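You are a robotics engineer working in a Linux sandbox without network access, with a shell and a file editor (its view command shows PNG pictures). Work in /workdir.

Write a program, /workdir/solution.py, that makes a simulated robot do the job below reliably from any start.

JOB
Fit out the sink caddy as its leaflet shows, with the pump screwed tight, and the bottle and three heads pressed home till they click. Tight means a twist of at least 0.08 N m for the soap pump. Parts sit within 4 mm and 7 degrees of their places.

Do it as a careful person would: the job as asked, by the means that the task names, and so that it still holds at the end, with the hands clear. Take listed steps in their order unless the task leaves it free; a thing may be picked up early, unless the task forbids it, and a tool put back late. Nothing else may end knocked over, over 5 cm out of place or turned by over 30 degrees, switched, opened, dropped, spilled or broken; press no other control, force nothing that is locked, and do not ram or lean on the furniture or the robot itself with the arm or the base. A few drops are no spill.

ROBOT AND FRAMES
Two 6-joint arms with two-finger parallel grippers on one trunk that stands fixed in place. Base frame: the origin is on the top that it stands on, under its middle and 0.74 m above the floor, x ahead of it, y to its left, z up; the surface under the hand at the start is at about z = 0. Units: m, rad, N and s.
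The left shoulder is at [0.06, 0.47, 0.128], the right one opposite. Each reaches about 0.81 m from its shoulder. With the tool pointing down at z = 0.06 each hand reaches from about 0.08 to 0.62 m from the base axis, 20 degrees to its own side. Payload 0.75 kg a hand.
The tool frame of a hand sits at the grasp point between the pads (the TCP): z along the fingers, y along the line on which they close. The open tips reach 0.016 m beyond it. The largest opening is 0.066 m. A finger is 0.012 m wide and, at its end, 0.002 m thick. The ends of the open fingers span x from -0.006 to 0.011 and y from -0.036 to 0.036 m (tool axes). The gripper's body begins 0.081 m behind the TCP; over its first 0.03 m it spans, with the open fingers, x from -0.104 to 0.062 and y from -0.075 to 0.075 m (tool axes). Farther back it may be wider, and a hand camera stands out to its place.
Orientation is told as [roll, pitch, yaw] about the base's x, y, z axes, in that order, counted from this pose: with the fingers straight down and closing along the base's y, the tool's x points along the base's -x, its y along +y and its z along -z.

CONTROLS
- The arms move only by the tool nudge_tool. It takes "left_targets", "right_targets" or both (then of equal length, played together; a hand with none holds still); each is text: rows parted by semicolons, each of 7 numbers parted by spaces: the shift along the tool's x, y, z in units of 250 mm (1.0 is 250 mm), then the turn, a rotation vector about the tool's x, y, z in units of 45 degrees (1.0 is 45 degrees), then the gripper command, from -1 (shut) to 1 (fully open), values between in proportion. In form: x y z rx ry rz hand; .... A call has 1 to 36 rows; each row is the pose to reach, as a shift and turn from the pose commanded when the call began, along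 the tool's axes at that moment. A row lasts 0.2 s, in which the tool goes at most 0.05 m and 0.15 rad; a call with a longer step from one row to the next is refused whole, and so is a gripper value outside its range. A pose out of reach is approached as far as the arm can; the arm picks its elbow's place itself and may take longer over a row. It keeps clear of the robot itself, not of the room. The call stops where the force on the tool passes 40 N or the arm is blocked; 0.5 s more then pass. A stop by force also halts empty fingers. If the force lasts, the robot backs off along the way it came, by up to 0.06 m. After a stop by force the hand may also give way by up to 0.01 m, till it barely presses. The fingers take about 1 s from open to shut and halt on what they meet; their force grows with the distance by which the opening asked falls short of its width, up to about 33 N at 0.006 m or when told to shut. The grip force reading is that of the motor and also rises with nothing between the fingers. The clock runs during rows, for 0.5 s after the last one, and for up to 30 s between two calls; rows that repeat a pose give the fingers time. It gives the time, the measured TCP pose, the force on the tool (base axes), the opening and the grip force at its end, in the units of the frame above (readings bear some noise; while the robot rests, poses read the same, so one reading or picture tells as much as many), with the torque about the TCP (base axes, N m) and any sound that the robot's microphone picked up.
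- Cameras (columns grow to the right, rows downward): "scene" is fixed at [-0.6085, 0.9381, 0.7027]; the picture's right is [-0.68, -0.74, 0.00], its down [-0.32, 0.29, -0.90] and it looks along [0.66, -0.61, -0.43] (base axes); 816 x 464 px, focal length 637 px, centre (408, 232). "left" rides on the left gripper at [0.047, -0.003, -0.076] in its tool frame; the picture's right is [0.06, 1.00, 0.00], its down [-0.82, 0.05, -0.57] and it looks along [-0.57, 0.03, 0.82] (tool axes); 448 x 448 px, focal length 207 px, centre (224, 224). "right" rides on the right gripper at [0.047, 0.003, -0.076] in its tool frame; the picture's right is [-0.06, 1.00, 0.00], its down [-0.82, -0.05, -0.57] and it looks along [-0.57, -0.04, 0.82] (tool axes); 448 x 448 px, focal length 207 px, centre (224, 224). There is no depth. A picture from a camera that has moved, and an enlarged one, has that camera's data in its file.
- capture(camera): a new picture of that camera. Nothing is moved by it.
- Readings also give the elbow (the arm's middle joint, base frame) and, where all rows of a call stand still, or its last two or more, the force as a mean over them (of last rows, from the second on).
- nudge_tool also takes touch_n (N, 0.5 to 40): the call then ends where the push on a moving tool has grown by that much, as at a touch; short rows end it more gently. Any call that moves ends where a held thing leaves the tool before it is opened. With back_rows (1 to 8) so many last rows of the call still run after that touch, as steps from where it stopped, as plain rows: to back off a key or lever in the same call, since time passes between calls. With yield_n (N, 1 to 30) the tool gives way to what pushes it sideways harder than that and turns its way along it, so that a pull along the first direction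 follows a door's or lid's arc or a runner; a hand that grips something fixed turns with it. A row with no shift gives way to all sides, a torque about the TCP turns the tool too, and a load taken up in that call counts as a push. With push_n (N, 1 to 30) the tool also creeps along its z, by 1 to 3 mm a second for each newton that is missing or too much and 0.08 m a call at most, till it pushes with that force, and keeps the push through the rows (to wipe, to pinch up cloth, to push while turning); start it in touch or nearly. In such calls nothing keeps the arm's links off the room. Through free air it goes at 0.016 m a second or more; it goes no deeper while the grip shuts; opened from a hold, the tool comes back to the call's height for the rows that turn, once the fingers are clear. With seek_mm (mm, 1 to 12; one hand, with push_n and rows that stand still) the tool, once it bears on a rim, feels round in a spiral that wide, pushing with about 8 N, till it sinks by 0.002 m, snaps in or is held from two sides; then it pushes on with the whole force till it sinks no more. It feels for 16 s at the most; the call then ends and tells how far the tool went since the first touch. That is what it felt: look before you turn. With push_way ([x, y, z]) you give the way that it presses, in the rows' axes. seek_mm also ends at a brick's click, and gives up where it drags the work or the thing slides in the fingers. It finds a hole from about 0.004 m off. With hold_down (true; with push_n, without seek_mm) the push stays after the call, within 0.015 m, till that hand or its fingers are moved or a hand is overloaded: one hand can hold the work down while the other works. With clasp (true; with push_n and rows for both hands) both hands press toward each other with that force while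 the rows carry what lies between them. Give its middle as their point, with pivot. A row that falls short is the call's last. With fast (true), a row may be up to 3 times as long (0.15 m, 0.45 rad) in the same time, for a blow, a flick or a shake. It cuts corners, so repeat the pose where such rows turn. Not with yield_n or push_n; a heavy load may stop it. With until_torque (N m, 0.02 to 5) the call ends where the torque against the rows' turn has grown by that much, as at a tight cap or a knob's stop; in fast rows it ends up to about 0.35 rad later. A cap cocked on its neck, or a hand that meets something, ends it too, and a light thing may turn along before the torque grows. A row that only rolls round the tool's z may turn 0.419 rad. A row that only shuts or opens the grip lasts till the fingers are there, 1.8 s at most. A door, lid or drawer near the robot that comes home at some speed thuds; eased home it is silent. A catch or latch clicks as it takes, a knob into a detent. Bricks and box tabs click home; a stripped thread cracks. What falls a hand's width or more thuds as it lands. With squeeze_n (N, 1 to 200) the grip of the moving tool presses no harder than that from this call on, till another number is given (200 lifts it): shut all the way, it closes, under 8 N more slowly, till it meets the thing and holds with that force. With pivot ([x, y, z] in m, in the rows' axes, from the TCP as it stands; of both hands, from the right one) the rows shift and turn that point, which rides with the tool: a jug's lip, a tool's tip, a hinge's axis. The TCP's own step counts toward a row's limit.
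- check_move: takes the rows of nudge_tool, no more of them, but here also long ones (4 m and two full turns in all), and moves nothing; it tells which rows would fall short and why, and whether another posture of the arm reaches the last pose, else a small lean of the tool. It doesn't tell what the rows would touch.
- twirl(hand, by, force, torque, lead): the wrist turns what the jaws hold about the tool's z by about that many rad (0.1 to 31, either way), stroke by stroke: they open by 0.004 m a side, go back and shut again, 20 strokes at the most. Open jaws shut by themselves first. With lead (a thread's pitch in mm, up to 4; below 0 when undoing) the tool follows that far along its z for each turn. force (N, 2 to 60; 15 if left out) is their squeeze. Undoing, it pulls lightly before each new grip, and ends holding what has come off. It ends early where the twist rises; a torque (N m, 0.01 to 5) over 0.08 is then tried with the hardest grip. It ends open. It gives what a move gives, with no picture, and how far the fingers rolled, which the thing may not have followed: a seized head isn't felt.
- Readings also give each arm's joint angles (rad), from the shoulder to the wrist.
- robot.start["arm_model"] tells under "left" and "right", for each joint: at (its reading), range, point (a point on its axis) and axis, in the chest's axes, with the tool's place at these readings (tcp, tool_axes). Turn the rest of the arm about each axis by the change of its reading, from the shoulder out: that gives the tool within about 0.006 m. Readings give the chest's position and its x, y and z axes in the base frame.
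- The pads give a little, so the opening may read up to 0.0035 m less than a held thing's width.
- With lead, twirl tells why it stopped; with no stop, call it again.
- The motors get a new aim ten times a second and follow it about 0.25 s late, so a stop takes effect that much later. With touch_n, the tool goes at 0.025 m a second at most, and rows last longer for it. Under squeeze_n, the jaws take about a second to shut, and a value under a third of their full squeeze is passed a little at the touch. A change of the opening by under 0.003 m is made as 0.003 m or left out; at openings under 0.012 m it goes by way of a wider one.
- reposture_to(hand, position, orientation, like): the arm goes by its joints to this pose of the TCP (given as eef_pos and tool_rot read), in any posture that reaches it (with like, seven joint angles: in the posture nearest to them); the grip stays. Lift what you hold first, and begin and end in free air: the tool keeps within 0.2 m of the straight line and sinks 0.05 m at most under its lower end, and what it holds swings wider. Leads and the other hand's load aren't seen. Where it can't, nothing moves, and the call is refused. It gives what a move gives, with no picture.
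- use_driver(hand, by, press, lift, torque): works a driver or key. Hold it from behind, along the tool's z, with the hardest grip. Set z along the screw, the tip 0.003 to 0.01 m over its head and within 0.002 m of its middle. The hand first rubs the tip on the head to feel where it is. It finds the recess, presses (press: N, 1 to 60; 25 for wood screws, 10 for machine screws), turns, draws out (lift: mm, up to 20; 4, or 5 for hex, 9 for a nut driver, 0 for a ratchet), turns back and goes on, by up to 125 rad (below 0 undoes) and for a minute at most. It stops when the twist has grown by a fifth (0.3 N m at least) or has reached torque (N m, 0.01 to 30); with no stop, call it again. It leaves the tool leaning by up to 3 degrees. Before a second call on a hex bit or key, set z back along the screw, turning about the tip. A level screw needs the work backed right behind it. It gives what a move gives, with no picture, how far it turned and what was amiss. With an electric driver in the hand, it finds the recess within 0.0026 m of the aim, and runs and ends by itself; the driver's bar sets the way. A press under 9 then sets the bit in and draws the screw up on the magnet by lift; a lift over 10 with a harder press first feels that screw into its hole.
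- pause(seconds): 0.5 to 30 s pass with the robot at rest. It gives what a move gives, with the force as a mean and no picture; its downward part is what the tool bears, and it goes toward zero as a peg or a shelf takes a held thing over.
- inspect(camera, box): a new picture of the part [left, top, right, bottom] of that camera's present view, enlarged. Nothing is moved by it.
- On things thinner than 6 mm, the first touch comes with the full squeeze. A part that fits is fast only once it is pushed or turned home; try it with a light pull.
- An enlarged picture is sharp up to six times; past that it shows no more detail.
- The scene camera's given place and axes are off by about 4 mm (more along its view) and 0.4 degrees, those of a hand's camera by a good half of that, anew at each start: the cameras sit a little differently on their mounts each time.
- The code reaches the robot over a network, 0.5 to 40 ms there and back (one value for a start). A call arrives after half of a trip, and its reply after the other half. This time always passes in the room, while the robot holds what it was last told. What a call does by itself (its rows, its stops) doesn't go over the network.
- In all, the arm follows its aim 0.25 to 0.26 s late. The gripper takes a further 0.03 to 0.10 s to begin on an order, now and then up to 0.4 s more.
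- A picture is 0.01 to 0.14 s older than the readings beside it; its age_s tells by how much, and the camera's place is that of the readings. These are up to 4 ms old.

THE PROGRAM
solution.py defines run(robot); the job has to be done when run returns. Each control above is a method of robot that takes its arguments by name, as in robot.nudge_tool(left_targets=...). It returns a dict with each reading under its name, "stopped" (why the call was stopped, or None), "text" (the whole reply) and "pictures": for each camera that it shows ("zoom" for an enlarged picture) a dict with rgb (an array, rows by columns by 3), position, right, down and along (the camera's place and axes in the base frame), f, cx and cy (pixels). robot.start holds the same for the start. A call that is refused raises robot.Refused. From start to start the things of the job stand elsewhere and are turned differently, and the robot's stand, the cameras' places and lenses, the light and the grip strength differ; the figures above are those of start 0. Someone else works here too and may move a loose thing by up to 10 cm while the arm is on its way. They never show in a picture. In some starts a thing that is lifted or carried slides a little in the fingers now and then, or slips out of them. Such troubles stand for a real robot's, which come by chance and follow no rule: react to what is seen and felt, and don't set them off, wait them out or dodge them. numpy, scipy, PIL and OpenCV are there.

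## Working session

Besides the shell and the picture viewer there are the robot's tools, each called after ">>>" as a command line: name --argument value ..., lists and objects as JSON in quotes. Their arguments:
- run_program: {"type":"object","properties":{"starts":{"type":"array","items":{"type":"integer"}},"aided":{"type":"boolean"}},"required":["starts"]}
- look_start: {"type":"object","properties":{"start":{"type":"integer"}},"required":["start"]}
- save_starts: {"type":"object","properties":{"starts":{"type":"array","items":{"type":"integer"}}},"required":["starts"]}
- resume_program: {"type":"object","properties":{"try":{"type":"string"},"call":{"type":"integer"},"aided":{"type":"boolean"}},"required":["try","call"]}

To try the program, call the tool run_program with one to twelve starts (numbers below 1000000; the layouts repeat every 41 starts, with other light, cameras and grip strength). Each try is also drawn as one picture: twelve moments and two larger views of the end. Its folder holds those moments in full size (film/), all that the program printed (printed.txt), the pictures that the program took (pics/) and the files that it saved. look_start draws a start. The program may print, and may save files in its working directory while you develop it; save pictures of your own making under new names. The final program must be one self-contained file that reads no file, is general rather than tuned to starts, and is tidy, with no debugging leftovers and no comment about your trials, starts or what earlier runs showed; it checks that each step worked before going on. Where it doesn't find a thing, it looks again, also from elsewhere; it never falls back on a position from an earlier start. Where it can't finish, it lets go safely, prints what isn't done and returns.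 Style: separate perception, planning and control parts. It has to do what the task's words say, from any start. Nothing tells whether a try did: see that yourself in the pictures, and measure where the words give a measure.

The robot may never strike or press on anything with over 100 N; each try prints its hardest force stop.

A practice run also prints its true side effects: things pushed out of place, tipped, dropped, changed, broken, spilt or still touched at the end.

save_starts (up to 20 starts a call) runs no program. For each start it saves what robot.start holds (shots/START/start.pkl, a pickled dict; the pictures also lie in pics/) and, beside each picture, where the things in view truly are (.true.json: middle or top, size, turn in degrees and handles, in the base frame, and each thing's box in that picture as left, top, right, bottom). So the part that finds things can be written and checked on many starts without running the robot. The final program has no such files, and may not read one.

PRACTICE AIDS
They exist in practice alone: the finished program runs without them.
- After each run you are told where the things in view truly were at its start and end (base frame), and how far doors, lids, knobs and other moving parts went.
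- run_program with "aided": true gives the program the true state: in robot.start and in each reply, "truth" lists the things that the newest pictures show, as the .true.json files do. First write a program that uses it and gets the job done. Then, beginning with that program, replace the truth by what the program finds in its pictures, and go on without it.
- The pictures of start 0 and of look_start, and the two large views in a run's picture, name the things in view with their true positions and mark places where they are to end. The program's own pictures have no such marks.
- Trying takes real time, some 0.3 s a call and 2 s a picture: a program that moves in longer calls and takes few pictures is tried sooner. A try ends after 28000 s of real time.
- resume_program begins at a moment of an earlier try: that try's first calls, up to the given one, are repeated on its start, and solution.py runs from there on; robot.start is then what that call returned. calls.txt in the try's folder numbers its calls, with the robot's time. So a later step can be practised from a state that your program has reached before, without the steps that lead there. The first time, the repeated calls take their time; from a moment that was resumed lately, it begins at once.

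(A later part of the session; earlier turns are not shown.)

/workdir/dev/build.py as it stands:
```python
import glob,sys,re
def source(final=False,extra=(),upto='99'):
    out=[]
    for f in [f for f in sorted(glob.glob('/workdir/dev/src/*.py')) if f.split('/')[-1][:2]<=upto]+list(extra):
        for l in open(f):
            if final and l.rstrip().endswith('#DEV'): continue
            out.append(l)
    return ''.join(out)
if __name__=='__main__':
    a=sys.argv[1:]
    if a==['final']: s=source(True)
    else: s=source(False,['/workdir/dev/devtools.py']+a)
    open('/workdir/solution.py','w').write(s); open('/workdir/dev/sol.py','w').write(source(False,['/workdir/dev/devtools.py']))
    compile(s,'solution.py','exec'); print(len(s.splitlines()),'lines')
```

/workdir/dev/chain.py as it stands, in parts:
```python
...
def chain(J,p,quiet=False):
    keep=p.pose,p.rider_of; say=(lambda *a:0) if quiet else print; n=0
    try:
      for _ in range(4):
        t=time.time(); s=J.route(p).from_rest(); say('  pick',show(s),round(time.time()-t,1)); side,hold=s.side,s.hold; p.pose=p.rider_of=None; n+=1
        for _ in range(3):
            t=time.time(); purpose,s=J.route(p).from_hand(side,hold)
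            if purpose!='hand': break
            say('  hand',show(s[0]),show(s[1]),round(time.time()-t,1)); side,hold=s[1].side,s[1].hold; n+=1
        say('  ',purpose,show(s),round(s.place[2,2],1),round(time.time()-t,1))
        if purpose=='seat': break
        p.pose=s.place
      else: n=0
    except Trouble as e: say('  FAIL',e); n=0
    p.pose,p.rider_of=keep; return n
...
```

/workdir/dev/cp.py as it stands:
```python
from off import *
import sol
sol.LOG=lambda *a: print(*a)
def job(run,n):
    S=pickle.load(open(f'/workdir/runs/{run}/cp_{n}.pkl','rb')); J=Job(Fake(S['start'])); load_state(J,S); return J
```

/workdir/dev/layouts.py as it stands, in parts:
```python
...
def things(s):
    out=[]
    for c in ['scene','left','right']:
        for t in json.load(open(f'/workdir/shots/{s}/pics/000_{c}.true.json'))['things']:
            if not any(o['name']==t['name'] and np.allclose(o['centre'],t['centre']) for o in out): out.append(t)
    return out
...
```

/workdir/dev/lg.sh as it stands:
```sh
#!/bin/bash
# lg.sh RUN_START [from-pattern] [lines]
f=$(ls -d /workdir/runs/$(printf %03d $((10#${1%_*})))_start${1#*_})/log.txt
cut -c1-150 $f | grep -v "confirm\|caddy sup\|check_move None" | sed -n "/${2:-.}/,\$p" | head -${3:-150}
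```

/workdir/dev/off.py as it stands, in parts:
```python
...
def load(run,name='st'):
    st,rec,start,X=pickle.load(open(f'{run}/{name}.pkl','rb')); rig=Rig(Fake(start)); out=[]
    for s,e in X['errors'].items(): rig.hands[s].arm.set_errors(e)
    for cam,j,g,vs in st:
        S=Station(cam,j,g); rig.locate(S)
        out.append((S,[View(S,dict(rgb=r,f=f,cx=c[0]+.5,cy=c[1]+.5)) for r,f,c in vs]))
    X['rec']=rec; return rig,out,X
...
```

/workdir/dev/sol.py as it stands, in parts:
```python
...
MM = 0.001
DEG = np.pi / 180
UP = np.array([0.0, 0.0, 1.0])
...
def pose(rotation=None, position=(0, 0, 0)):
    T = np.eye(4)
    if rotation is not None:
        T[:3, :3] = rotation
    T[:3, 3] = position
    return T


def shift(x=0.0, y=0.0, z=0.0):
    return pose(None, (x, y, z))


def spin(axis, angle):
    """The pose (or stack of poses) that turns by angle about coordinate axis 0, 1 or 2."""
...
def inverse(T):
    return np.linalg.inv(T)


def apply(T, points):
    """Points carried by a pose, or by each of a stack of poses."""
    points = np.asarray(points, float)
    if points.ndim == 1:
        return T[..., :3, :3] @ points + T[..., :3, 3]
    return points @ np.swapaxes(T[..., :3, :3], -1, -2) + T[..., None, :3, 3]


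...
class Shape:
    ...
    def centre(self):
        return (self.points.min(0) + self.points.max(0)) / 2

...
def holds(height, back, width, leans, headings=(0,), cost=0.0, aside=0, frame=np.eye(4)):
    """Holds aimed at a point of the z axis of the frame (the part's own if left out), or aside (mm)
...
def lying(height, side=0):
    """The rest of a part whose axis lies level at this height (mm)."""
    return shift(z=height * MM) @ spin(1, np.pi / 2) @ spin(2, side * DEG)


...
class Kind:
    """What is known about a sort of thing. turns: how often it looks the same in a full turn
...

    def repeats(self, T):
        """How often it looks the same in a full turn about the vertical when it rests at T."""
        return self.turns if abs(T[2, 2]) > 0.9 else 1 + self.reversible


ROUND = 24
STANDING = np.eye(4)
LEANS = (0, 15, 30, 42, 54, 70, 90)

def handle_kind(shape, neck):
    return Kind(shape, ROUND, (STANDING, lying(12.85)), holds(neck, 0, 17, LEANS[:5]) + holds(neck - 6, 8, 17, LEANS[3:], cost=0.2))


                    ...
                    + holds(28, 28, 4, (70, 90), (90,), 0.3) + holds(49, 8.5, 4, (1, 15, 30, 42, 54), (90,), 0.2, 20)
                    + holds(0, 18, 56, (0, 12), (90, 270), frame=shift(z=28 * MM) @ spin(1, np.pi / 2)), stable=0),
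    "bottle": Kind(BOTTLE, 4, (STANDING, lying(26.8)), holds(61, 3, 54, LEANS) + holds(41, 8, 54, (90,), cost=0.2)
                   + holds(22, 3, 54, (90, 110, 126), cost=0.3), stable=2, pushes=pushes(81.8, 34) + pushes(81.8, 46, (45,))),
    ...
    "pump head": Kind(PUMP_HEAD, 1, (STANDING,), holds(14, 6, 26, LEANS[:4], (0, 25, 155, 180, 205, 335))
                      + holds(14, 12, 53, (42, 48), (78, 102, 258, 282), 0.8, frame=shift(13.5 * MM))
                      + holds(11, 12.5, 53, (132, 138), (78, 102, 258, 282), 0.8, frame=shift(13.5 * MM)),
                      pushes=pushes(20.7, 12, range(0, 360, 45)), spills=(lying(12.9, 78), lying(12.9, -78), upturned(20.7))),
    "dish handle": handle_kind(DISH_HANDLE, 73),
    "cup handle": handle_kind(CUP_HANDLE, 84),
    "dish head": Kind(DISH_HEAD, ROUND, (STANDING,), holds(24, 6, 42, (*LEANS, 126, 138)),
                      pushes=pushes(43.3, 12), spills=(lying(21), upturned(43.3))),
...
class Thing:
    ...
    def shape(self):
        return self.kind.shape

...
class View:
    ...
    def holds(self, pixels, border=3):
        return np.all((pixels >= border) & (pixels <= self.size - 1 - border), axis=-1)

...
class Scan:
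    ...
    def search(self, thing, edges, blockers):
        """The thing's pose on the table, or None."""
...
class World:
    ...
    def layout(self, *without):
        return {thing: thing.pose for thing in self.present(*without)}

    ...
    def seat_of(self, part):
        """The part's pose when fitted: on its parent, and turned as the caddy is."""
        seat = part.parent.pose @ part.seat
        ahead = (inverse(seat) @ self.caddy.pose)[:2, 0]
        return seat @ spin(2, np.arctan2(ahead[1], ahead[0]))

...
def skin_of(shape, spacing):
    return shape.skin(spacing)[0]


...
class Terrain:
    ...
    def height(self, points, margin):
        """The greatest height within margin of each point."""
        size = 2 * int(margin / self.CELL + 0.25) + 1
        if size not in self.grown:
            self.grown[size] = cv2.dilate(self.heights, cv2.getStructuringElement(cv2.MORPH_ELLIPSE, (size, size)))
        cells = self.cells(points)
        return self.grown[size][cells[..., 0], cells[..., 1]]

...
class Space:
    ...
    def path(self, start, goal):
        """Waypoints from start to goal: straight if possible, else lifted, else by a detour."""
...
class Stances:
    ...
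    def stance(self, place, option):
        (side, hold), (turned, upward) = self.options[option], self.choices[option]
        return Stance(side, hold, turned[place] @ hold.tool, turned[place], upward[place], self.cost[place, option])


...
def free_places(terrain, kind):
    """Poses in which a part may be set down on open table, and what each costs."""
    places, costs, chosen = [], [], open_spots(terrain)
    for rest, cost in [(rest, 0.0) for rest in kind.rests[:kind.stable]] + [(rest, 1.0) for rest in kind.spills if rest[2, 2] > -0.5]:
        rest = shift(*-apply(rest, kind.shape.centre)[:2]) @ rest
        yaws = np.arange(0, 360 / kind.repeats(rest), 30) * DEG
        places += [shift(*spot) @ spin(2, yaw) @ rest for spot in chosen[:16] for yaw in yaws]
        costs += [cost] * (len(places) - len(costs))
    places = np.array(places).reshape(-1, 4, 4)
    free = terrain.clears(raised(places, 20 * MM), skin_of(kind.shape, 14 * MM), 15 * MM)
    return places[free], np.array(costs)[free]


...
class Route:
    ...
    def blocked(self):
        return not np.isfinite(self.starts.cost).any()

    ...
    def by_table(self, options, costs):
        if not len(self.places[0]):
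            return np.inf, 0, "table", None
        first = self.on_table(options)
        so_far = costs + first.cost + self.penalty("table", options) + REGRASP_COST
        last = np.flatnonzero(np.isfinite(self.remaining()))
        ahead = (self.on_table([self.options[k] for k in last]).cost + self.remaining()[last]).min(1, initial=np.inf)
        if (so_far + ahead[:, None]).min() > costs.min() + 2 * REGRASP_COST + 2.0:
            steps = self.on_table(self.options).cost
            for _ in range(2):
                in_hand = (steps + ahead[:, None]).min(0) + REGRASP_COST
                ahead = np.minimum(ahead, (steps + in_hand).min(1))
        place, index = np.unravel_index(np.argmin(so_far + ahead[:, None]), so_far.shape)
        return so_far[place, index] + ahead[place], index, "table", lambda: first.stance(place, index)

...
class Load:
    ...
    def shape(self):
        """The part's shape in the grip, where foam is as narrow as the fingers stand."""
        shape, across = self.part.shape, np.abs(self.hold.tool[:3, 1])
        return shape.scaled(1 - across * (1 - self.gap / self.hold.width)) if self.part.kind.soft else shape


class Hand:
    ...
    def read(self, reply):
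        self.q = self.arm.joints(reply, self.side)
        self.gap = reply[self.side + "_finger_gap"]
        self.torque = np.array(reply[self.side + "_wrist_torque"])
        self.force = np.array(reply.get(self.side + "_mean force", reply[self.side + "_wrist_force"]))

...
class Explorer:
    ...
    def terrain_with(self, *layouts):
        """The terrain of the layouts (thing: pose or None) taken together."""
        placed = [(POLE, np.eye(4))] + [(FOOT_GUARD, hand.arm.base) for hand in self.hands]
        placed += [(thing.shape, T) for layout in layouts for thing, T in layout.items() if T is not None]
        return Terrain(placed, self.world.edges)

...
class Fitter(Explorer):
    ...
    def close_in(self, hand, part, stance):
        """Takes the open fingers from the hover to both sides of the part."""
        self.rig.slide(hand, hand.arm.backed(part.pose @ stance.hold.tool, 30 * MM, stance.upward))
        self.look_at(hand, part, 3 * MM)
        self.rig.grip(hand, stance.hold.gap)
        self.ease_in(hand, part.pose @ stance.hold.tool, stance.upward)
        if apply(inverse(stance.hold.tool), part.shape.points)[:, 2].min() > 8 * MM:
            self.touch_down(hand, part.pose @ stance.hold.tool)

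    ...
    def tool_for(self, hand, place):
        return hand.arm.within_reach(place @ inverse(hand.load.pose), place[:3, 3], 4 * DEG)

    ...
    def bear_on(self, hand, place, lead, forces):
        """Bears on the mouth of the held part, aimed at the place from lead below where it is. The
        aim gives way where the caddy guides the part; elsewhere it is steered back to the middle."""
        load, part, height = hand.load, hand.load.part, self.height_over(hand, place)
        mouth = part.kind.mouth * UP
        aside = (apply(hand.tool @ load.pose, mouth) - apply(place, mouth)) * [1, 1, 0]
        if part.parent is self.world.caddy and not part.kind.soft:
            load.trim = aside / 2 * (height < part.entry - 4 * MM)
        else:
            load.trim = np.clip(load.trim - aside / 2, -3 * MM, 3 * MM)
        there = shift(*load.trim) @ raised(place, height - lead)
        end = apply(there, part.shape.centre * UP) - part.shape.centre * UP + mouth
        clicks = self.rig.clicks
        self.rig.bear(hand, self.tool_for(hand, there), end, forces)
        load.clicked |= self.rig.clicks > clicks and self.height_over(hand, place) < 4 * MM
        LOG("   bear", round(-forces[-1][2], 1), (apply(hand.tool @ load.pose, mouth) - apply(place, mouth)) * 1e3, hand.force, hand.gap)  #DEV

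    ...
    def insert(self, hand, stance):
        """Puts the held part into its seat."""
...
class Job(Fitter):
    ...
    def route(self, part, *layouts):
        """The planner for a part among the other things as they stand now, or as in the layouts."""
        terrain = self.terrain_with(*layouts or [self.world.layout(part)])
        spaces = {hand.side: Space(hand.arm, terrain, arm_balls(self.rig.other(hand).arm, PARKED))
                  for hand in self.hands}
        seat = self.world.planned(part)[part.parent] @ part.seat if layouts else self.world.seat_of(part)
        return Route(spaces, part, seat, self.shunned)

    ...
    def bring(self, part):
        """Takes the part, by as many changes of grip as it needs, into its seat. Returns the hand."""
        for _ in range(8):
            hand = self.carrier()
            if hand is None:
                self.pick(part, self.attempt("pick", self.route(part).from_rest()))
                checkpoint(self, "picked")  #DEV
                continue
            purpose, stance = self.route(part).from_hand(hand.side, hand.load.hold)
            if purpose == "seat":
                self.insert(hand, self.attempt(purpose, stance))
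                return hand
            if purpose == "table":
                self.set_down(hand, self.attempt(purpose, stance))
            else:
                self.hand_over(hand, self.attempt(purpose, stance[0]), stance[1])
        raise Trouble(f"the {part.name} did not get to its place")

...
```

```bash
cd /workdir; python3 - <<'E'
import sys; sys.path.insert(0,'dev'); from sub import *
sub('85_skills','''apply(inverse(stance.hold.tool), part.shape.points)[:, 2].min() > 8 * MM:''','''np.ptp(part.shape.points, axis=0).min() < 6 * MM < stance.hold.width:''')
sub('15_parts','''holds(0, 18, 56, (0, 12), (90, 270), frame=shift(z=28 * MM) @ spin(1, np.pi / 2)), stable=0),''','''holds(0, 18, 56, (0, 12), (90, 270), frame=shift(z=28 * MM) @ spin(1, np.pi / 2)),
                    stable=0, reversible=True, spills=(STANDING, lying(34.4, 90))),''')
sub('15_parts','''    return Kind(shape, ROUND, (STANDING, lying(12.85)), holds(neck, 0, 17, LEANS[:5]) + holds(neck - 6, 8, 17, LEANS[3:], cost=0.2))''','''    return Kind(shape, ROUND, (STANDING,), holds(neck, 0, 17, LEANS[:5]) + holds(neck - 6, 8, 17, LEANS[3:], cost=0.2)
                + holds(25, 6, 26, (90, 115), cost=0.5), spills=(lying(12.85),))''')
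E
python3 dev/build.py; cat > dev/rescue.py <<'E'
from chain import *
import re
# rescue.py NAME N : random falls of a part in recorded states
name=sys.argv[1]; N=int(sys.argv[2]); rng=np.random.default_rng(1); runs=sorted(glob.glob('/workdir/runs/06[01]_start*')); res=[]; t0=time.time()
for k in range(N):
    run=runs[k%len(runs)]; m=re.search(r'CHECKPOINT %s (\d+)'%name,open(run+'/log.txt').read())
    if not m: continue
    J=job(run.split('/')[-1],int(m[1])); p=J.world.things[name]; K=p.kind; rests=[r for r in K.rests+K.spills if abs(r[2,2])<.5 or r[2,2]<0 or 'divider' in name] or K.rests
    ri=k%len(rests); rest=rests[ri]; a,b=p.pose[:3,3],J.world.seat_of(p)[:3,3]; p.rider_of=None; ter=J.terrain_with(J.world.layout(p))
    while 1:
        c=a+(b-a)*rng.random()+rng.normal(0,.04,3); T=shift(*c[:2])@spin(2,rng.random()*7)@shift(*-apply(rest,K.shape.centre)[:2])@rest
        if ter.height(apply(T,skin_of(K.shape,6*MM)),2*MM).max()<MM: break
    p.pose=T; gap=next((m for m in range(4,60,4) if ter.height(apply(T,skin_of(K.shape,6*MM)),m*MM).max()>MM),60); R=J.route(p); blocked=R.blocked()
    n=chain(J,p,len(sys.argv)<4); res.append(n)
    if not n: print(run[-11:],'rest',ri,(c*1e3).round()[:2],'gap',gap,'blocked' if blocked else 'no way')
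print(name,res,'%.0f s'%(time.time()-t0))
E
cd dev; (python3 rescue.py "pump head" 24; python3 rescue.py "first divider" 18) > /tmp/a.txt 2>&1 & (python3 rescue.py "dish handle" 16; python3 rescue.py "dish head" 16; python3 rescue.py "cup head" 16) > /tmp/b.txt 2>&1; wait; cat /tmp/a.txt /tmp/b.txt
```

```text
3066 lines
060_start11 rest 1 [ 249. -170.] gap 28 blocked
060_start12 rest 2 [ 488. -222.] gap 4 blocked
060_start15 rest 2 [ 84. -88.] gap 20 no way
060_start16 rest 0 [186. -30.] gap 20 blocked
060_start17 rest 1 [162. -64.] gap 60 blocked
/060_start8 rest 2 [293.  80.] gap 16 blocked
/060_start9 rest 0 [ 361. -166.] gap 8 blocked
061_start12 rest 1 [ 353. -245.] gap 60 blocked
061_start18 rest 2 [252.   5.] gap 20 no way
061_start21 rest 2 [197. 145.] gap 24 no way
061_start23 rest 0 [ 435. -260.] gap 8 blocked
061_start24 rest 1 [ 363. -173.] gap 4 blocked
061_start26 rest 0 [ 94. -53.] gap 16 blocked
060_start10 rest 2 [ 301. -235.] gap 48 no way
060_start13 rest 2 [250. -61.] gap 28 no way
pump head [2, 0, 0, 2, 2, 0, 0, 0, 0, 0, 0, 0, 1, 1, 0, 0, 0, 2, 0, 0, 2, 3, 0] 172 s
first divider [2, 1, 1, 2, 1, 1, 2, 1, 1, 2, 1, 1, 2, 1, 1, 2, 2, 1] 62 s
060_start14 rest 0 [ 377. -109.] gap 12 blocked
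060_start17 rest 0 [ 275. -120.] gap 20 blocked
061_start12 rest 0 [ 517. -279.] gap 4 blocked
061_start18 rest 0 [ 290. -253.] gap 8 blocked
061_start23 rest 0 [ 362. -197.] gap 8 blocked
dish handle [2, 1, 2, 1, 0, 1, 2, 0, 1, 1, 0, 0, 1, 1, 2, 0] 73 s
060_start13 rest 1 [ 475. -119.] gap 4 no way
/060_start9 rest 1 [ 370. -135.] gap 8 no way
061_start18 rest 1 [ 403. -155.] gap 8 no way
dish head [1, 2, 2, 0, 1, 2, 2, 2, 2, 0, 1, 0, 1, 2, 1, 2] 73 s
cup head [2, 2, 1, 2, 2, 2, 2, 2, 2, 2, 1, 2, 1, 2, 1, 2] 64 s
```

```bash
cd /workdir; python3 - <<'E'
import sys; sys.path.insert(0,'dev'); from sub import *
sub('15_parts','''frame=shift(13.5 * MM)),
                      pushes=''','''frame=shift(13.5 * MM))
                      + holds(10.35, 10, 26, (180, 160), (0, 180), 0.8) + holds(0, 8, 21, (0, 20), (0,), 0.8, frame=ASIDE[0])
                      + holds(0, 8, 21, (0, 20), (0,), 0.8, frame=ASIDE[1]),
                      pushes=''')
sub('15_parts','''LEANS = (0, 15''','''ASIDE = [shift(z=10.35 * MM) @ spin(2, turn * DEG) @ spin(0, np.pi / 2) for turn in (-12, 192)]
LEANS = (0, 15''')
sub('15_parts','(*LEANS, 126, 138)','(*LEANS, 126, 138, 180)')
sub('55_regrasp',' for rest in kind.spills if rest[2, 2] > -0.5]',' for rest in kind.spills]')
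sub('55_regrasp','for _ in range(2):\n                in_hand','for _ in range(3):\n                in_hand')
sub('90_job','for _ in range(8):','for _ in range(12):')
E
sed -i 's/for _ in range(4):/for _ in range(6):/' dev/chain.py; python3 dev/build.py; cd dev; python3 rescue.py "pump head" 24 > /tmp/a.txt 2>&1 &  python3 rescue.py "dish head" 16 > /tmp/b.txt 2>&1; wait; cat /tmp/a.txt /tmp/b.txt
```

```text
3069 lines
060_start12 rest 2 [ 488. -222.] gap 4 blocked
/060_start9 rest 0 [ 361. -166.] gap 8 blocked
061_start23 rest 0 [ 435. -260.] gap 8 blocked
061_start24 rest 1 [ 363. -173.] gap 4 blocked
pump head [2, 2, 0, 2, 2, 3, 2, 3, 3, 0, 3, 3, 1, 1, 3, 0, 0, 2, 3, 3, 2, 3, 3] 454 s
dish head [1, 2, 2, 3, 1, 2, 2, 2, 2, 3, 1, 3, 1, 2, 1, 2] 103 s
```

```bash
cd /workdir; python3 - <<'E'
import sys; sys.path.insert(0,'dev'); from sub import *
sub('15_parts','''    def repeats(self, T):''','''    def lip(self, T):
        """The middle of the mouth when it stands at T, whichever way up."""
        return apply(T, UP * (self.mouth if T[2, 2] > -0.5 else 2 * self.shape.centre[2]))

    def repeats(self, T):''')
sub('85_skills','place @ inverse(hand.load.pose), place[:3, 3], 4 * DEG)','place @ inverse(hand.load.pose), hand.load.part.kind.lip(place), 4 * DEG)')
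sub('85_skills','''        mouth = part.kind.mouth * UP
        aside = (apply(hand.tool @ load.pose, mouth) - apply(place, mouth)) * [1, 1, 0]
''','''        aside = (part.kind.lip(hand.tool @ load.pose) - part.kind.lip(place)) * [1, 1, 0]
''')
sub('85_skills','''        end = apply(there, part.shape.centre * UP) - part.shape.centre * UP + mouth
''','')
sub('85_skills','self.tool_for(hand, there), end, forces)','self.tool_for(hand, there), part.kind.lip(there), forces)')
sub('85_skills','(apply(hand.tool @ load.pose, mouth) - apply(place, mouth)) * 1e3, hand.force, hand.gap)','(part.kind.lip(hand.tool @ load.pose) - part.kind.lip(place)) * 1e3, hand.force, hand.gap)')
E
cp -r dev/src dev/src_ctx11; python3 dev/build.py dev/x7.py
```

```text
3102 lines
```

>>> run_program --starts '[65,78,69,70]' --aided true

```text
start 65: the program ran to its end; ended at 4145 s after 3314 calls; force stops 2, the hardest at 75 N; side effects: none; picture: runs/068_start65/film.png
truly, at the start (base frame, m): sink caddy middle [0.418, -0.086, 0.021], turned 98.0 degrees; caddy divider middle [0.42, 0.238, 0.032], turned -86.0 degrees; caddy divider middle [0.423, 0.193, 0.032], turned -86.0 degrees; washing-up pad middle [0.279, 0.074, 0.013], turned 105.0 degrees; washing-up pad middle [0.184, 0.173, 0.013], turned 35.0 degrees; washing-up pad middle [0.383, 0.355, 0.013], turned -21.0 degrees; dish brush handle middle [0.443, -0.358, 0.054], turned -59.0 degrees; cup brush handle middle [0.489, -0.435, 0.064], turned -60.0 degrees; dish soap bottle middle [0.125, -0.219, 0.027], turned -47.0 degrees; soap pump middle [0.523, 0.316, 0.017], turned -45.0 degrees; pump head middle [0.272, -0.07, 0.011], turned 22.0 degrees; dish brush head middle [0.246, -0.434, 0.022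], turned -73.0 degrees; cup brush head middle [0.278, -0.233, 0.02], turned -42.0 degrees; packing block middle [0.423, 0.193, 0.034], turned -86.0 degrees; caddy leaflet middle [0.609, -0.074, 0.133], turned -91.0 degrees
truly, at the end (base frame, m): sink caddy middle [0.418, -0.086, 0.021], turned 97.0 degrees; caddy divider middle [0.418, -0.091, 0.038], turned 97.0 degrees; caddy divider middle [0.422, -0.126, 0.038], turned 97.0 degrees; washing-up pad middle [0.435, -0.144, 0.071], turned 97.0 degrees; washing-up pad middle [0.421, -0.108, 0.053], turned -82.0 degrees; washing-up pad middle [0.416, -0.074, 0.053], turned -81.0 degrees; dish brush handle middle [0.409, -0.025, 0.064], turned -15.0 degrees; cup brush handle middle [0.403, 0.031, 0.074], turned 19.0 degrees; dish soap bottle middle [0.432, -0.199, 0.058], turned -83.0 degrees; soap pump middle [0.432, -0.199, 0.083], turned 127.0 degrees; dish brush head middle [0.695, -0.389, 0.02], turned 164.0 degrees; cup brush head middle [0.403, 0.031, 0.155], turned -75.0 degrees; packing block middle [0.423, 0.193, 0.034], turned -86.0 degrees
Trying again: dropped on purpose.
Trying again: dropped on purpose.
Trying again: dropped on purpose.
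Trying again: the pump head was not found.
Trying again: stopped in row 13 (right hand): the force on the tool passed its limit at 75 N (the readings are from after the stop); the commanded pose is now the measured one.
Trying again: the pump head is not where it was expected.
Trying again: stopped in row 13 (right hand): the force on the tool passed its limit at 44 N (the readings are from after the stop); the commanded pose is now the measured one.
Trying again: the pump head is not where it was expected.
FAILED the pump head could not be fitted
Trying again: stopped in row 8 (right hand): the held thing left the tool; the commanded pose is now the measured one.
Trying again: dropped on purpose.
Trying again: the dish head was not found.
Trying again: the dish head is not where it was expected.
Trying again: the dish head is not where it was expected.
Trying again: the dish head is not where it was expected.
Trying again: the dish head is not where it was expected.
FAILED the dish head could not be fitted
Trying again: dropped on purpose.
Trying again: dropped on purpose.
Trying again: the blue pad does not sit right yet.
Trying again: the blue pad is not where it was expected.
Trying again: the blue pad is not where it was expected.
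Trying again: dropped on purpose.
Trying again: the red pad in the hand is not where it was expected.
All parts are fitted.
snap pop snap pop snap thud snap

start 78: the program ran to its end; ended at 5597 s after 4497 calls; force stops 0; side effects: none; picture: runs/068_start78/film.png
truly, at the start (base frame, m): sink caddy middle [0.29, 0.05, 0.021], turned -90.0 degrees; caddy divider middle [0.42, 0.422, 0.032], turned -79.0 degrees; caddy divider middle [0.429, 0.378, 0.032], turned -79.0 degrees; washing-up pad middle [0.241, 0.503, 0.013], turned 50.0 degrees; washing-up pad middle [0.221, 0.367, 0.013], turned 109.0 degrees; washing-up pad middle [0.286, 0.273, 0.013], turned 109.0 degrees; dish brush handle middle [0.293, -0.158, 0.054], turned -57.0 degrees; cup brush handle middle [0.233, -0.22, 0.064], turned -80.0 degrees; dish soap bottle middle [0.405, 0.041, 0.027], turned -131.0 degrees; soap pump middle [0.11, 0.245, 0.017], turned 114.0 degrees; pump head middle [0.196, 0.026, 0.011], turned -112.0 degrees; dish brush head middle [0.096, -0.33, 0.022], turned -10.0 degrees; cup brush head middle [0.156, -0.063, 0.02], turned 112.0 degrees; caddy leaflet middle [0.552, 0.025, 0.133], turned -94.0 degrees; packing block middle [0.429, 0.378, 0.034], turned -79.0 degrees
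truly, at the end (base frame, m): sink caddy middle [0.289, 0.05, 0.021], turned -90.0 degrees; caddy divider middle [0.399, 0.162, 0.002], turned 5.0 degrees; caddy divider middle [0.097, 0.105, 0.002], turned 90.0 degrees; washing-up pad middle [0.291, 0.11, 0.053], turned 90.0 degrees; washing-up pad middle [0.289, 0.082, 0.053], turned -90.0 degrees; washing-up pad middle [0.29, 0.035, 0.053], turned -90.0 degrees; dish brush handle middle [0.289, -0.011, 0.064], turned -26.0 degrees; cup brush handle middle [0.29, -0.068, 0.074], turned -157.0 degrees; dish soap bottle middle [0.289, 0.163, 0.058], turned -179.0 degrees; soap pump middle [0.289, 0.163, 0.083], turned -105.0 degrees; pump head middle [0.292, 0.058, 0.02], turned 0.0 degrees; dish brush head middle [0.289, -0.011, 0.127], turned 34.0 degrees; cup brush head middle [-0.079, -0.156, 0.02], turned 127.0 degrees; packing block middle [0.429, 0.378, 0.034], turned -79.0 degrees
Trying again: dropped on purpose.
Trying again: there is no free way for the arm.
Trying again: there is no free way for the arm.
Trying again: there is no free way for the arm.
Trying again: there is no free way for the arm.
Trying again: there is no free way for the arm.
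FAILED the first divider could not be fitted
Trying again: dropped on purpose.
Trying again: there is no free way for the arm.
Trying again: there is no free way for the arm.
Trying again: the second divider is not where it was expected.
Trying again: there is no free way for the arm.
Trying again: there is no free way for the arm.
FAILED the second divider could not be fitted
Trying again: dropped on purpose.
Trying again: dropped on purpose.
Trying again: dropped on purpose.
Trying again: the pump head was not found.
Trying again: the pump head was not found.
Trying again: the pump head was not found.
Trying again: the pump head was not found.
Trying again: the pump head was not found.
FAILED the pump head could not be fitted
Trying again: dropped on purpose.
Trying again: dropped on purpose.
Trying again: dropped on purpose.
Trying again: dropped on purpose.
Trying again: the cup head was not found.
Trying again: the cup head was not found.
Trying again: the cup head was not found.
Trying again: the cup head was not found.
Trying again: the cup head was not found.
FAILED the cup head could not be fitted
Trying again: the blue pad does not sit right yet.
Trying again: dropped on purpose.
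Trying again: the yellow pad is not where it was expected.
Trying again: the yellow pad is not where it was expected.
Trying again: the yellow pad is not where it was expected.
Trying again: the red pad does not sit right yet.
Trying again: the yellow pad is not where it was expected.
Trying again: the yellow pad is not where it was expected.
All parts are fitted.
snap pop snap thud snap thud, thud

start 69: the program ran to its end; ended at 4038 s after 3146 calls; force stops 0; side effects: none; picture: runs/068_start69/film.png
truly, at the start (base frame, m): sink caddy middle [0.386, -0.056, 0.021], turned -110.0 degrees; caddy divider middle [0.421, 0.241, 0.032], turned -92.0 degrees; caddy divider middle [0.419, 0.196, 0.032], turned -92.0 degrees; washing-up pad middle [0.249, 0.366, 0.013], turned -177.0 degrees; washing-up pad middle [0.148, 0.243, 0.013], turned -2.0 degrees; washing-up pad middle [0.476, 0.367, 0.013], turned 145.0 degrees; dish brush handle middle [0.369, -0.389, 0.054], turned -113.0 degrees; cup brush handle middle [0.457, -0.409, 0.064], turned -66.0 degrees; dish soap bottle middle [0.128, -0.108, 0.027], turned -55.0 degrees; soap pump middle [0.138, 0.094, 0.017], turned 47.0 degrees; pump head middle [0.236, -0.19, 0.011], turned 85.0 degrees; dish brush head middle [0.44, -0.313, 0.022], turned -141.0 degrees; cup brush head middle [0.229, -0.307, 0.02], turned -119.0 degrees; packing block middle [0.419, 0.196, 0.034], turned -92.0 degrees; caddy leaflet middle [0.608, -0.03, 0.133], turned -92.0 degrees
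truly, at the end (base frame, m): sink caddy middle [0.385, -0.057, 0.021], turned -110.0 degrees; caddy divider middle [0.431, 0.114, 0.026], turned 91.0 degrees; caddy divider middle [0.398, -0.019, 0.038], turned -110.0 degrees; washing-up pad middle [0.404, -0.004, 0.053], turned 69.0 degrees; washing-up pad middle [0.392, -0.033, 0.053], turned 70.0 degrees; washing-up pad middle [0.382, -0.067, 0.053], turned 69.0 degrees; dish brush handle middle [0.363, -0.115, 0.064], turned -38.0 degrees; cup brush handle middle [0.345, -0.168, 0.074], turned 19.0 degrees; dish soap bottle middle [0.423, 0.05, 0.058], turned -110.0 degrees; soap pump middle [0.423, 0.05, 0.083], turned -171.0 degrees; pump head middle [0.419, 0.037, 0.134], turned -109.0 degrees; dish brush head middle [0.44, -0.098, 0.021], turned 177.0 degrees; cup brush head middle [0.345, -0.168, 0.155], turned 84.0 degrees; packing block middle [0.419, 0.197, 0.034], turned -93.0 degrees
Trying again: dropped on purpose.
Trying again: the first divider does not sit right yet.
Trying again: the first divider does not go in.
Trying again: a pose is out of the arm's reach.
Trying again: there is no free way for the arm.
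Trying again: dropped on purpose.
Trying again: the second divider was not found.
Trying again: no way was found to bring the second divider to its place.
Trying again: no way was found to bring the second divider to its place.
Trying again: no way was found to bring the second divider to its place.
Trying again: no way was found to bring the second divider to its place.
FAILED the second divider could not be fitted
Trying again: dropped on purpose.
Trying again: dropped on purpose.
Trying again: dropped on purpose.
Trying again: the cup handle in the hand is not where it was expected.
Trying again: dropped on purpose.
Trying again: no way was found to bring the dish head to its place.
Trying again: no way was found to bring the dish head to its place.
Trying again: no way was found to bring the dish head to its place.
Trying again: no way was found to bring the dish head to its place.
Trying again: no way was found to bring the dish head to its place.
FAILED the dish head could not be fitted
Trying again: dropped on purpose.
Trying again: dropped on purpose.
Trying again: the yellow pad does not sit right yet.
Trying again: the yellow pad does not sit right yet.
Trying again: the yellow pad is not where it was expected.
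All parts are fitted.
snap pop snap pop snap snap thud snap

start 70: the program ran to its end; ended at 3727 s after 2954 calls; force stops 0; side effects: none; picture: runs/068_start70/film.png
truly, at the start (base frame, m): sink caddy middle [0.299, -0.067, 0.021], turned -92.0 degrees; caddy divider middle [0.36, 0.295, 0.032], turned -90.0 degrees; caddy divider middle [0.36, 0.25, 0.032], turned -90.0 degrees; washing-up pad middle [0.41, 0.114, 0.013], turned -65.0 degrees; washing-up pad middle [0.192, 0.107, 0.013], turned -43.0 degrees; washing-up pad middle [0.386, 0.395, 0.013], turned -44.0 degrees; dish brush handle middle [0.394, -0.25, 0.054], turned -89.0 degrees; cup brush handle middle [0.275, -0.417, 0.064], turned -92.0 degrees; dish soap bottle middle [0.405, 0.015, 0.027], turned -106.0 degrees; soap pump middle [0.103, 0.256, 0.017], turned -78.0 degrees; pump head middle [0.068, 0.058, 0.011], turned 94.0 degrees; dish brush head middle [0.141, -0.024, 0.022], turned -162.0 degrees; cup brush head middle [0.112, -0.147, 0.02], turned 170.0 degrees; packing block middle [0.36, 0.25, 0.034], turned -90.0 degrees; caddy leaflet middle [0.564, -0.096, 0.133], turned -89.0 degrees
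truly, at the end (base frame, m): sink caddy middle [0.299, -0.067, 0.021], turned -92.0 degrees; caddy divider middle [0.298, -0.063, 0.038], turned -92.0 degrees; caddy divider middle [0.329, -0.031, 0.045], turned -2.0 degrees; washing-up pad middle [0.279, -0.008, 0.069], turned 88.0 degrees; washing-up pad middle [0.297, -0.044, 0.053], turned 88.0 degrees; washing-up pad middle [0.299, -0.082, 0.053], turned -90.0 degrees; dish brush handle middle [0.296, -0.129, 0.064], turned -99.0 degrees; cup brush handle middle [0.295, -0.185, 0.074], turned -155.0 degrees; dish soap bottle middle [0.303, 0.045, 0.058], turned 178.0 degrees; soap pump middle [0.303, 0.045, 0.083], turned 179.0 degrees; pump head middle [0.302, 0.032, 0.134], turned -92.0 degrees; dish brush head middle [0.296, -0.129, 0.127], turned 36.0 degrees; cup brush head middle [0.295, -0.185, 0.155], turned -96.0 degrees; packing block middle [0.36, 0.25, 0.034], turned -90.0 degrees
Trying again: dropped on purpose.
Trying again: the first divider was not found.
Trying again: the first divider was not found.
Trying again: the first divider was not found.
Trying again: the first divider was not found.
Trying again: the first divider was not found.
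FAILED the first divider could not be fitted
Trying again: the pump is not where it was expected.
Trying again: dropped on purpose.
Trying again: dropped on purpose.
Trying again: dropped on purpose.
Trying again: dropped on purpose.
Trying again: dropped on purpose.
Trying again: the blue pad is not where it was expected.
Trying again: no way was found to bring the blue pad to its place.
Trying again: the blue pad is not where it was expected.
Trying again: dropped on purpose.
Trying again: the yellow pad does not sit right yet.
Trying again: dropped on purpose.
All parts are fitted.
snap pop snap thud snap snap thud, thud snap
```

```bash
cd /workdir; python3 dev/drops.py 68
```

```text
068_start65
  first divider  cp  196 from [381 183 143] -> ([0.336, 0.182, 0.002], 90) ok 0
  second divider cp  353 from [367 199 120] -> ([0.305, 0.209, 0.002], 90) ok 0
  pump head      cp  799 from [ 393 -153  156] -> ([0.432, -0.146, 0.035], 141) FAILED 5
  dish head      cp 1590 from [ 419 -197  233] -> ([0.695, -0.389, 0.02], 74) FAILED 5
  cup head       cp 2221 from [ 258 -161   68] -> ([0.258, -0.189, 0.02], 90) ok 0
  blue pad       cp 2411 from [266  65  95] -> ([0.226, 0.039, 0.013], 90) ok 3
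  red pad        cp 3029 from [350 203  89] -> ([0.309, 0.154, 0.303], 35) ok 1
068_start69
  first divider  cp  252 from [416  50 138] -> ([0.428, 0.08, 0.044], 90) ok 4
  second divider cp  742 from [419  69 169] -> ([0.429, 0.066, 0.07], 0) FAILED 5
  pump head      cp 1437 from [ 266 -134   68] -> ([0.269, -0.079, 0.011], 0) ok 0
  dish handle    cp 1589 from [ 374 -152  133] -> ([0.307, -0.475, 0.288], 4) ok 0
  cup handle     cp 1706 from [ 342 -169  140] -> ([0.308, -0.477, 0.259], 4) ok 1
  dish head      cp 2008 from [ 425 -230  111] -> ([0.44, -0.098, 0.021], 92) FAILED 5
  cup head       cp 2513 from [ 295 -273  141] -> ([0.46, -0.328, 0.02], 90) ok 0
  yellow pad     cp 2737 from [260 114  97] -> ([0.247, 0.123, 0.013], 90) ok 3
068_start70
  first divider  cp  245 from [297 -25 131] -> ([0.298, -0.025, 0.052], 40) FAILED 5
  pump head      cp 1239 from [174  20 139] -> ([0.174, 0.03, 0.01], 90) ok 1
  dish head      cp 1304 from [ 207 -270   59] -> ([0.242, -0.303, 0.021], 92) ok 0
  dish handle    cp 1571 from [ 299 -126  107] -> ([0.296, -0.129, 0.064], 0) ok 0
  cup head       cp 1743 from [ 149 -144  151] -> ([-0.035, -0.072, 0.03], 0) ok 0
  blue pad       cp 1928 from [357 151 134] -> ([0.37, 0.15, 0.047], 50) ok 3
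  yellow pad     cp 2505 from [174 164  60] -> ([0.196, 0.148, 0.013], 90) ok 1
  red pad        cp 2794 from [309 348  62] -> ([0.315, 0.37, 0.013], 90) ok 0
068_start78
  first divider  cp  192 from [350 153 152] -> ([0.413, 0.219, 0.002], 90) FAILED 5
  second divider cp  709 from [391 181 135] -> ([0.399, 0.162, 0.002], 90) FAILED 5
  bottle         cp 1152 from [371  62  84] -> ([0.391, 0.081, 0.027], 90) ok 0
  pump           cp 1303 from [195 205 144] -> ([-0.061, 0.187, 0.017], 90) FAILED 6
  pump head      cp 1564 from [286 152 167] -> ([0.291, 0.067, 0.02], 90) FAILED 5
  dish handle    cp 2168 from [291 -19 131] -> ([0.31, -0.465, 0.297], 4) ok 0
  cup handle     cp 2337 from [ 269 -138  150] -> ([0.276, -0.102, 0.051], 47) ok 0
  dish head      cp 2523 from [ 187 -153  142] -> ([0.16, -0.201, 0.021], 92) ok 0
  cup head       cp 2699 from [191 -41 196] -> ([-0.079, -0.156, 0.02], 90) FAILED 5
  yellow pad     cp 3441 from [203 313  89] -> ([0.286, 0.273, 0.013], 90) ok 3
```

```bash
cd /workdir; dev/lg.sh 68_78 "DROP first" 34 | grep -v candidate; echo ------; dev/lg.sh 68_65 "DROP pump head" 50 | grep -v "candidate"; sed -n '/    def passable/,/^def viewpoints/p' dev/src/50_space.py
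```

```text
DROP first divider [350.01 152.79 152.3 ]
TROUBLE 130 dropped on purpose
   seek leaflet [558.08  22.47 132.5 ]
   seek first divider [413.82 217.76   1.9 ]
CHECKPOINT first divider 192 t 251.3 cpu 23
   route first divider hand 5.96
   pick left lean 12 up 0.0 cost 0.74 [416.14 220.71  19.51]
  [5] first divider sup 1.00 seen 250 moved [-0.   0.3 -0. ] mm [ 0.  -0.  -0.2] deg
  [6] first divider sup 1.00 seen 250 moved [-0.  -0.2 -0. ] mm [ 0. -0. -0.] deg
   eased in [ 0.42 -0.47 -0.51] [-0.5 -0.4  1.3]
   touch [ 0.54 -0.56 -1.42] [-0.02  0.14  4.78]
   touch [ 0.54 -0.56 -1.42] [-0.24  0.55  7.21]
   grasp gap 0.0547
  [7] first divider in the hand sup 1.00 seen 214 moved [-0.  -0.2  0. ] mm [-0.1  0.  -0.1] deg
CHECKPOINT picked 206 t 277.3 cpu 31
   route first divider hand 5.21
   hand left lean 51 up 0.0 cost 1.48 [184.63   3.82 239.28]
  [8] first divider in the hand sup 1.00 seen 214 moved [-0.1  0.   0. ] mm [-0.  -0.   0.1] deg
TROUBLE 208 there is no free way for the arm
CHECKPOINT first divider 270 t 348.3 cpu 38
   route first divider hand 5.21
   hand left lean 51 up 0.0 cost 1.48 [184.63   3.82 239.28]
  [9] first divider in the hand sup 1.00 seen 214 moved [ 0. -0.  0.] mm [ 0. -0.  0.] deg
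TROUBLE 272 there is no free way for the arm
   seek first divider [ 99.15 104.77   1.9 ]
CHECKPOINT first divider 338 t 433.6 cpu 45
   route first divider hand 5.94
   pick left lean 12 up 0.0 cost 0.73 [102.9  104.75  19.5 ]
  [10] first divider sup 1.00 seen 250 moved [-0.2  0.1  0. ] mm [-0.  0.  0.] deg
  [11] first divider sup 1.00 seen 250 moved [ 0.2  0.2 -0. ] mm [-0.  -0.  -0.1] deg
   eased in [-0.19  0.19  0.01] [ 0.3 -0.4 -1.6]
------
DROP pump head [ 393.42 -153.29  156.16]
TROUBLE 681 dropped on purpose
   seek pump head None
      hunt pump head [418.82 -21.43  31.31] [0.99 0.26 0.19 0.  ]
      hunt pump head [412.71 -12.14  31.1 ] [0.63 0.36 0.28 0.  ]
      hunt pump head [417.25 -18.38  31.8 ] [1.   0.22 0.16 0.  ]
      hunt pump head [417.34 -20.86  30.55] [1.   0.1  0.07 0.  ]
   seek pump head None
CHECKPOINT pump head 799 t 1101.1 cpu 115
TROUBLE 799 the pump head was not found
   seek pump head [ 660.99 -449.88   10.09]
CHECKPOINT pump head 861 t 1189.0 cpu 120
   route pump head table 9.56
   pick right lean 0 up 0.0 cost 1.77 [ 648.06 -447.15   20.9 ]
   call 862 nudge_tool stopped in row 13 (right hand): the force on the tool passed its limit at 75 N (the readings are from after the stop); the comm
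TROUBLE 862 stopped in row 13 (right hand): the force on the tool passed its limit at 75 N (the readings are from after the stop); the commanded pose 
   seek pump head None
      hunt pump head [404.4   18.75  32.57] [0.82 0.45 0.27 0.  ]
      hunt pump head [386.46  22.03  31.76] [1.   0.16 0.1  0.  ]
   seek pump head None
CHECKPOINT pump head 978 t 1315.6 cpu 162
   route pump head table 9.93
   pick right lean 20 up 0.0 cost 1.61 [ 645.38 -446.58   20.42]
  [77] pump head sup 0.00 seen 164 moved [ 0.1  0.9 -0. ] mm [-0.   0.   0.7] deg
TROUBLE 980 the pump head is not where it was expected
   seek pump head None
      hunt pump head [ 580.83 -340.32  151.5 ] [ 1.    0.07  1.07 -0.87]
      hunt pump head [ 584.23 -340.53  157.58] [ 0.97  0.07  1.56 -0.93]
      hunt pump head [ 566.6  -345.5   159.24] [ 0.94  0.07  1.09 -0.91]
      hunt pump head [ 576.15 -343.33  161.39] [ 0.97  0.06  1.07 -0.94]
      hunt pump head [ 579.97 -341.86  155.44] [ 0.89  0.04  0.57 -0.9 ]
      hunt pump head [414.54 -14.23  31.62] [0.83 0.62 0.33 0.  ]
      hunt pump head [398.42 -36.32  32.15] [1.   0.39 0.21 0.  ]
      hunt pump head [394.82 -34.08  32.27] [0.97 0.37 0.2  0.  ]
      hunt pump head [413.6  -14.06  31.66] [1.   0.29 0.16 0.  ]
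      hunt pump head [417.24 -21.06  30.49] [1.   0.23 0.12 0.  ]
      hunt pump head [416.31 -18.82  30.06] [1.   0.21 0.11 0.  ]
      hunt pump head [417.56 -19.13  31.59] [1.   0.19 0.1  0.  ]
   seek pump head None
CHECKPOINT pump head 1098 t 1471.4 cpu 203
   route pump head table 10.06
   pick right lean 0 up 0.0 cost 1.77 [ 648.06 -447.15   20.9 ]
   call 1099 nudge_tool stopped in row 13 (right hand): the force on the tool passed its limit at 44 N (the readings are from after the stop); the com
TROUBLE 1099 stopped in row 13 (right hand): the force on the tool passed its limit at 44 N (the readings are from after the stop); the commanded pose
   seek pump head None
      hunt pump head [417.14 -21.29  30.85] [0.98 0.35 0.23 0.  ]
      hunt pump head [415.18 -17.18  30.59] [1.   0.28 0.18 0.  ]
    def passable(self, waypoints, margin):
        """Whether the way is free; the margin may be narrower close to its two ends."""
        q = densely(waypoints, 0.025)
        tips = self.arm.tool(q)[:, :3, 3]
        near = np.minimum(*(np.maximum(length(tips - tips[i]), 0.3 * length(q - q[i])) for i in (0, -1))) < 0.04
        return all(self.allows(some, keep).all() for some, keep in (
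            (q[~near][::5], margin), (q[~near], margin), (q[near], min(margin, 4 * MM))))

    def exits(self, q):
        """Postures to go by on leaving or reaching q: lifted by the shoulder, or straight up."""
        tools = np.array([raised(self.arm.tool(q), height) for height in (0.04, 0.09)])
        above, room = self.arm.solve(self.arm.within_reach(tools, tools[:, :3, 3], 0.3))
        return [lifted(q, by) for by in (0.0, 0.08, 0.18, 0.32, 0.5)] + list(above[(room > 0) & (travel(above - q) < 1)])

    def path(self, start, goal):
        """Waypoints from start to goal: straight if possible, else lifted, else by a detour."""
        *escape, start = self.escape(start)
        firsts, lasts = self.exits(start), self.exits(goal)
        ways = [[start, first, last, goal] for first in firsts for last in lasts]
        chance = np.random.default_rng(0)
        for _ in range(150):
            middle = start + (goal - start) * chance.uniform(0, 1, 6)
            middle[1:3] += (PARKED[1:3] - middle[1:3]) * chance.uniform(0.2, 1.1)
            ways.append([start, chance.choice(firsts[1:]), middle, chance.choice(lasts[1:]), goal])
        ways.sort(key=lambda way: travel(np.diff(way, axis=0)).sum())
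        for margin, way in itertools.product((16 * MM, 9 * MM, 5 * MM), ways):
            if self.passable(way, margin):
                return densely([*escape, *way], 0.02)
        raise Trouble("there is no free way for the arm")


def lifted(q, by):
    return q - by * np.array([0, 1, 0, 0, 0, 0])


def travel(change):
    return length(change * JOINT_COST)


def densely(waypoints, step):
    waypoints = np.array(waypoints)
    along = np.r_[0, np.cumsum(travel(np.diff(waypoints, axis=0)) + 1e-9)]
    at = np.union1d(np.linspace(0, along[-1], int(along[-1] / step) + 2), along)
    return np.stack([np.interp(at, along, column) for column in waypoints.T], -1)


def viewpoints(space, point, distances, tilts, margin=20 * MM):
```

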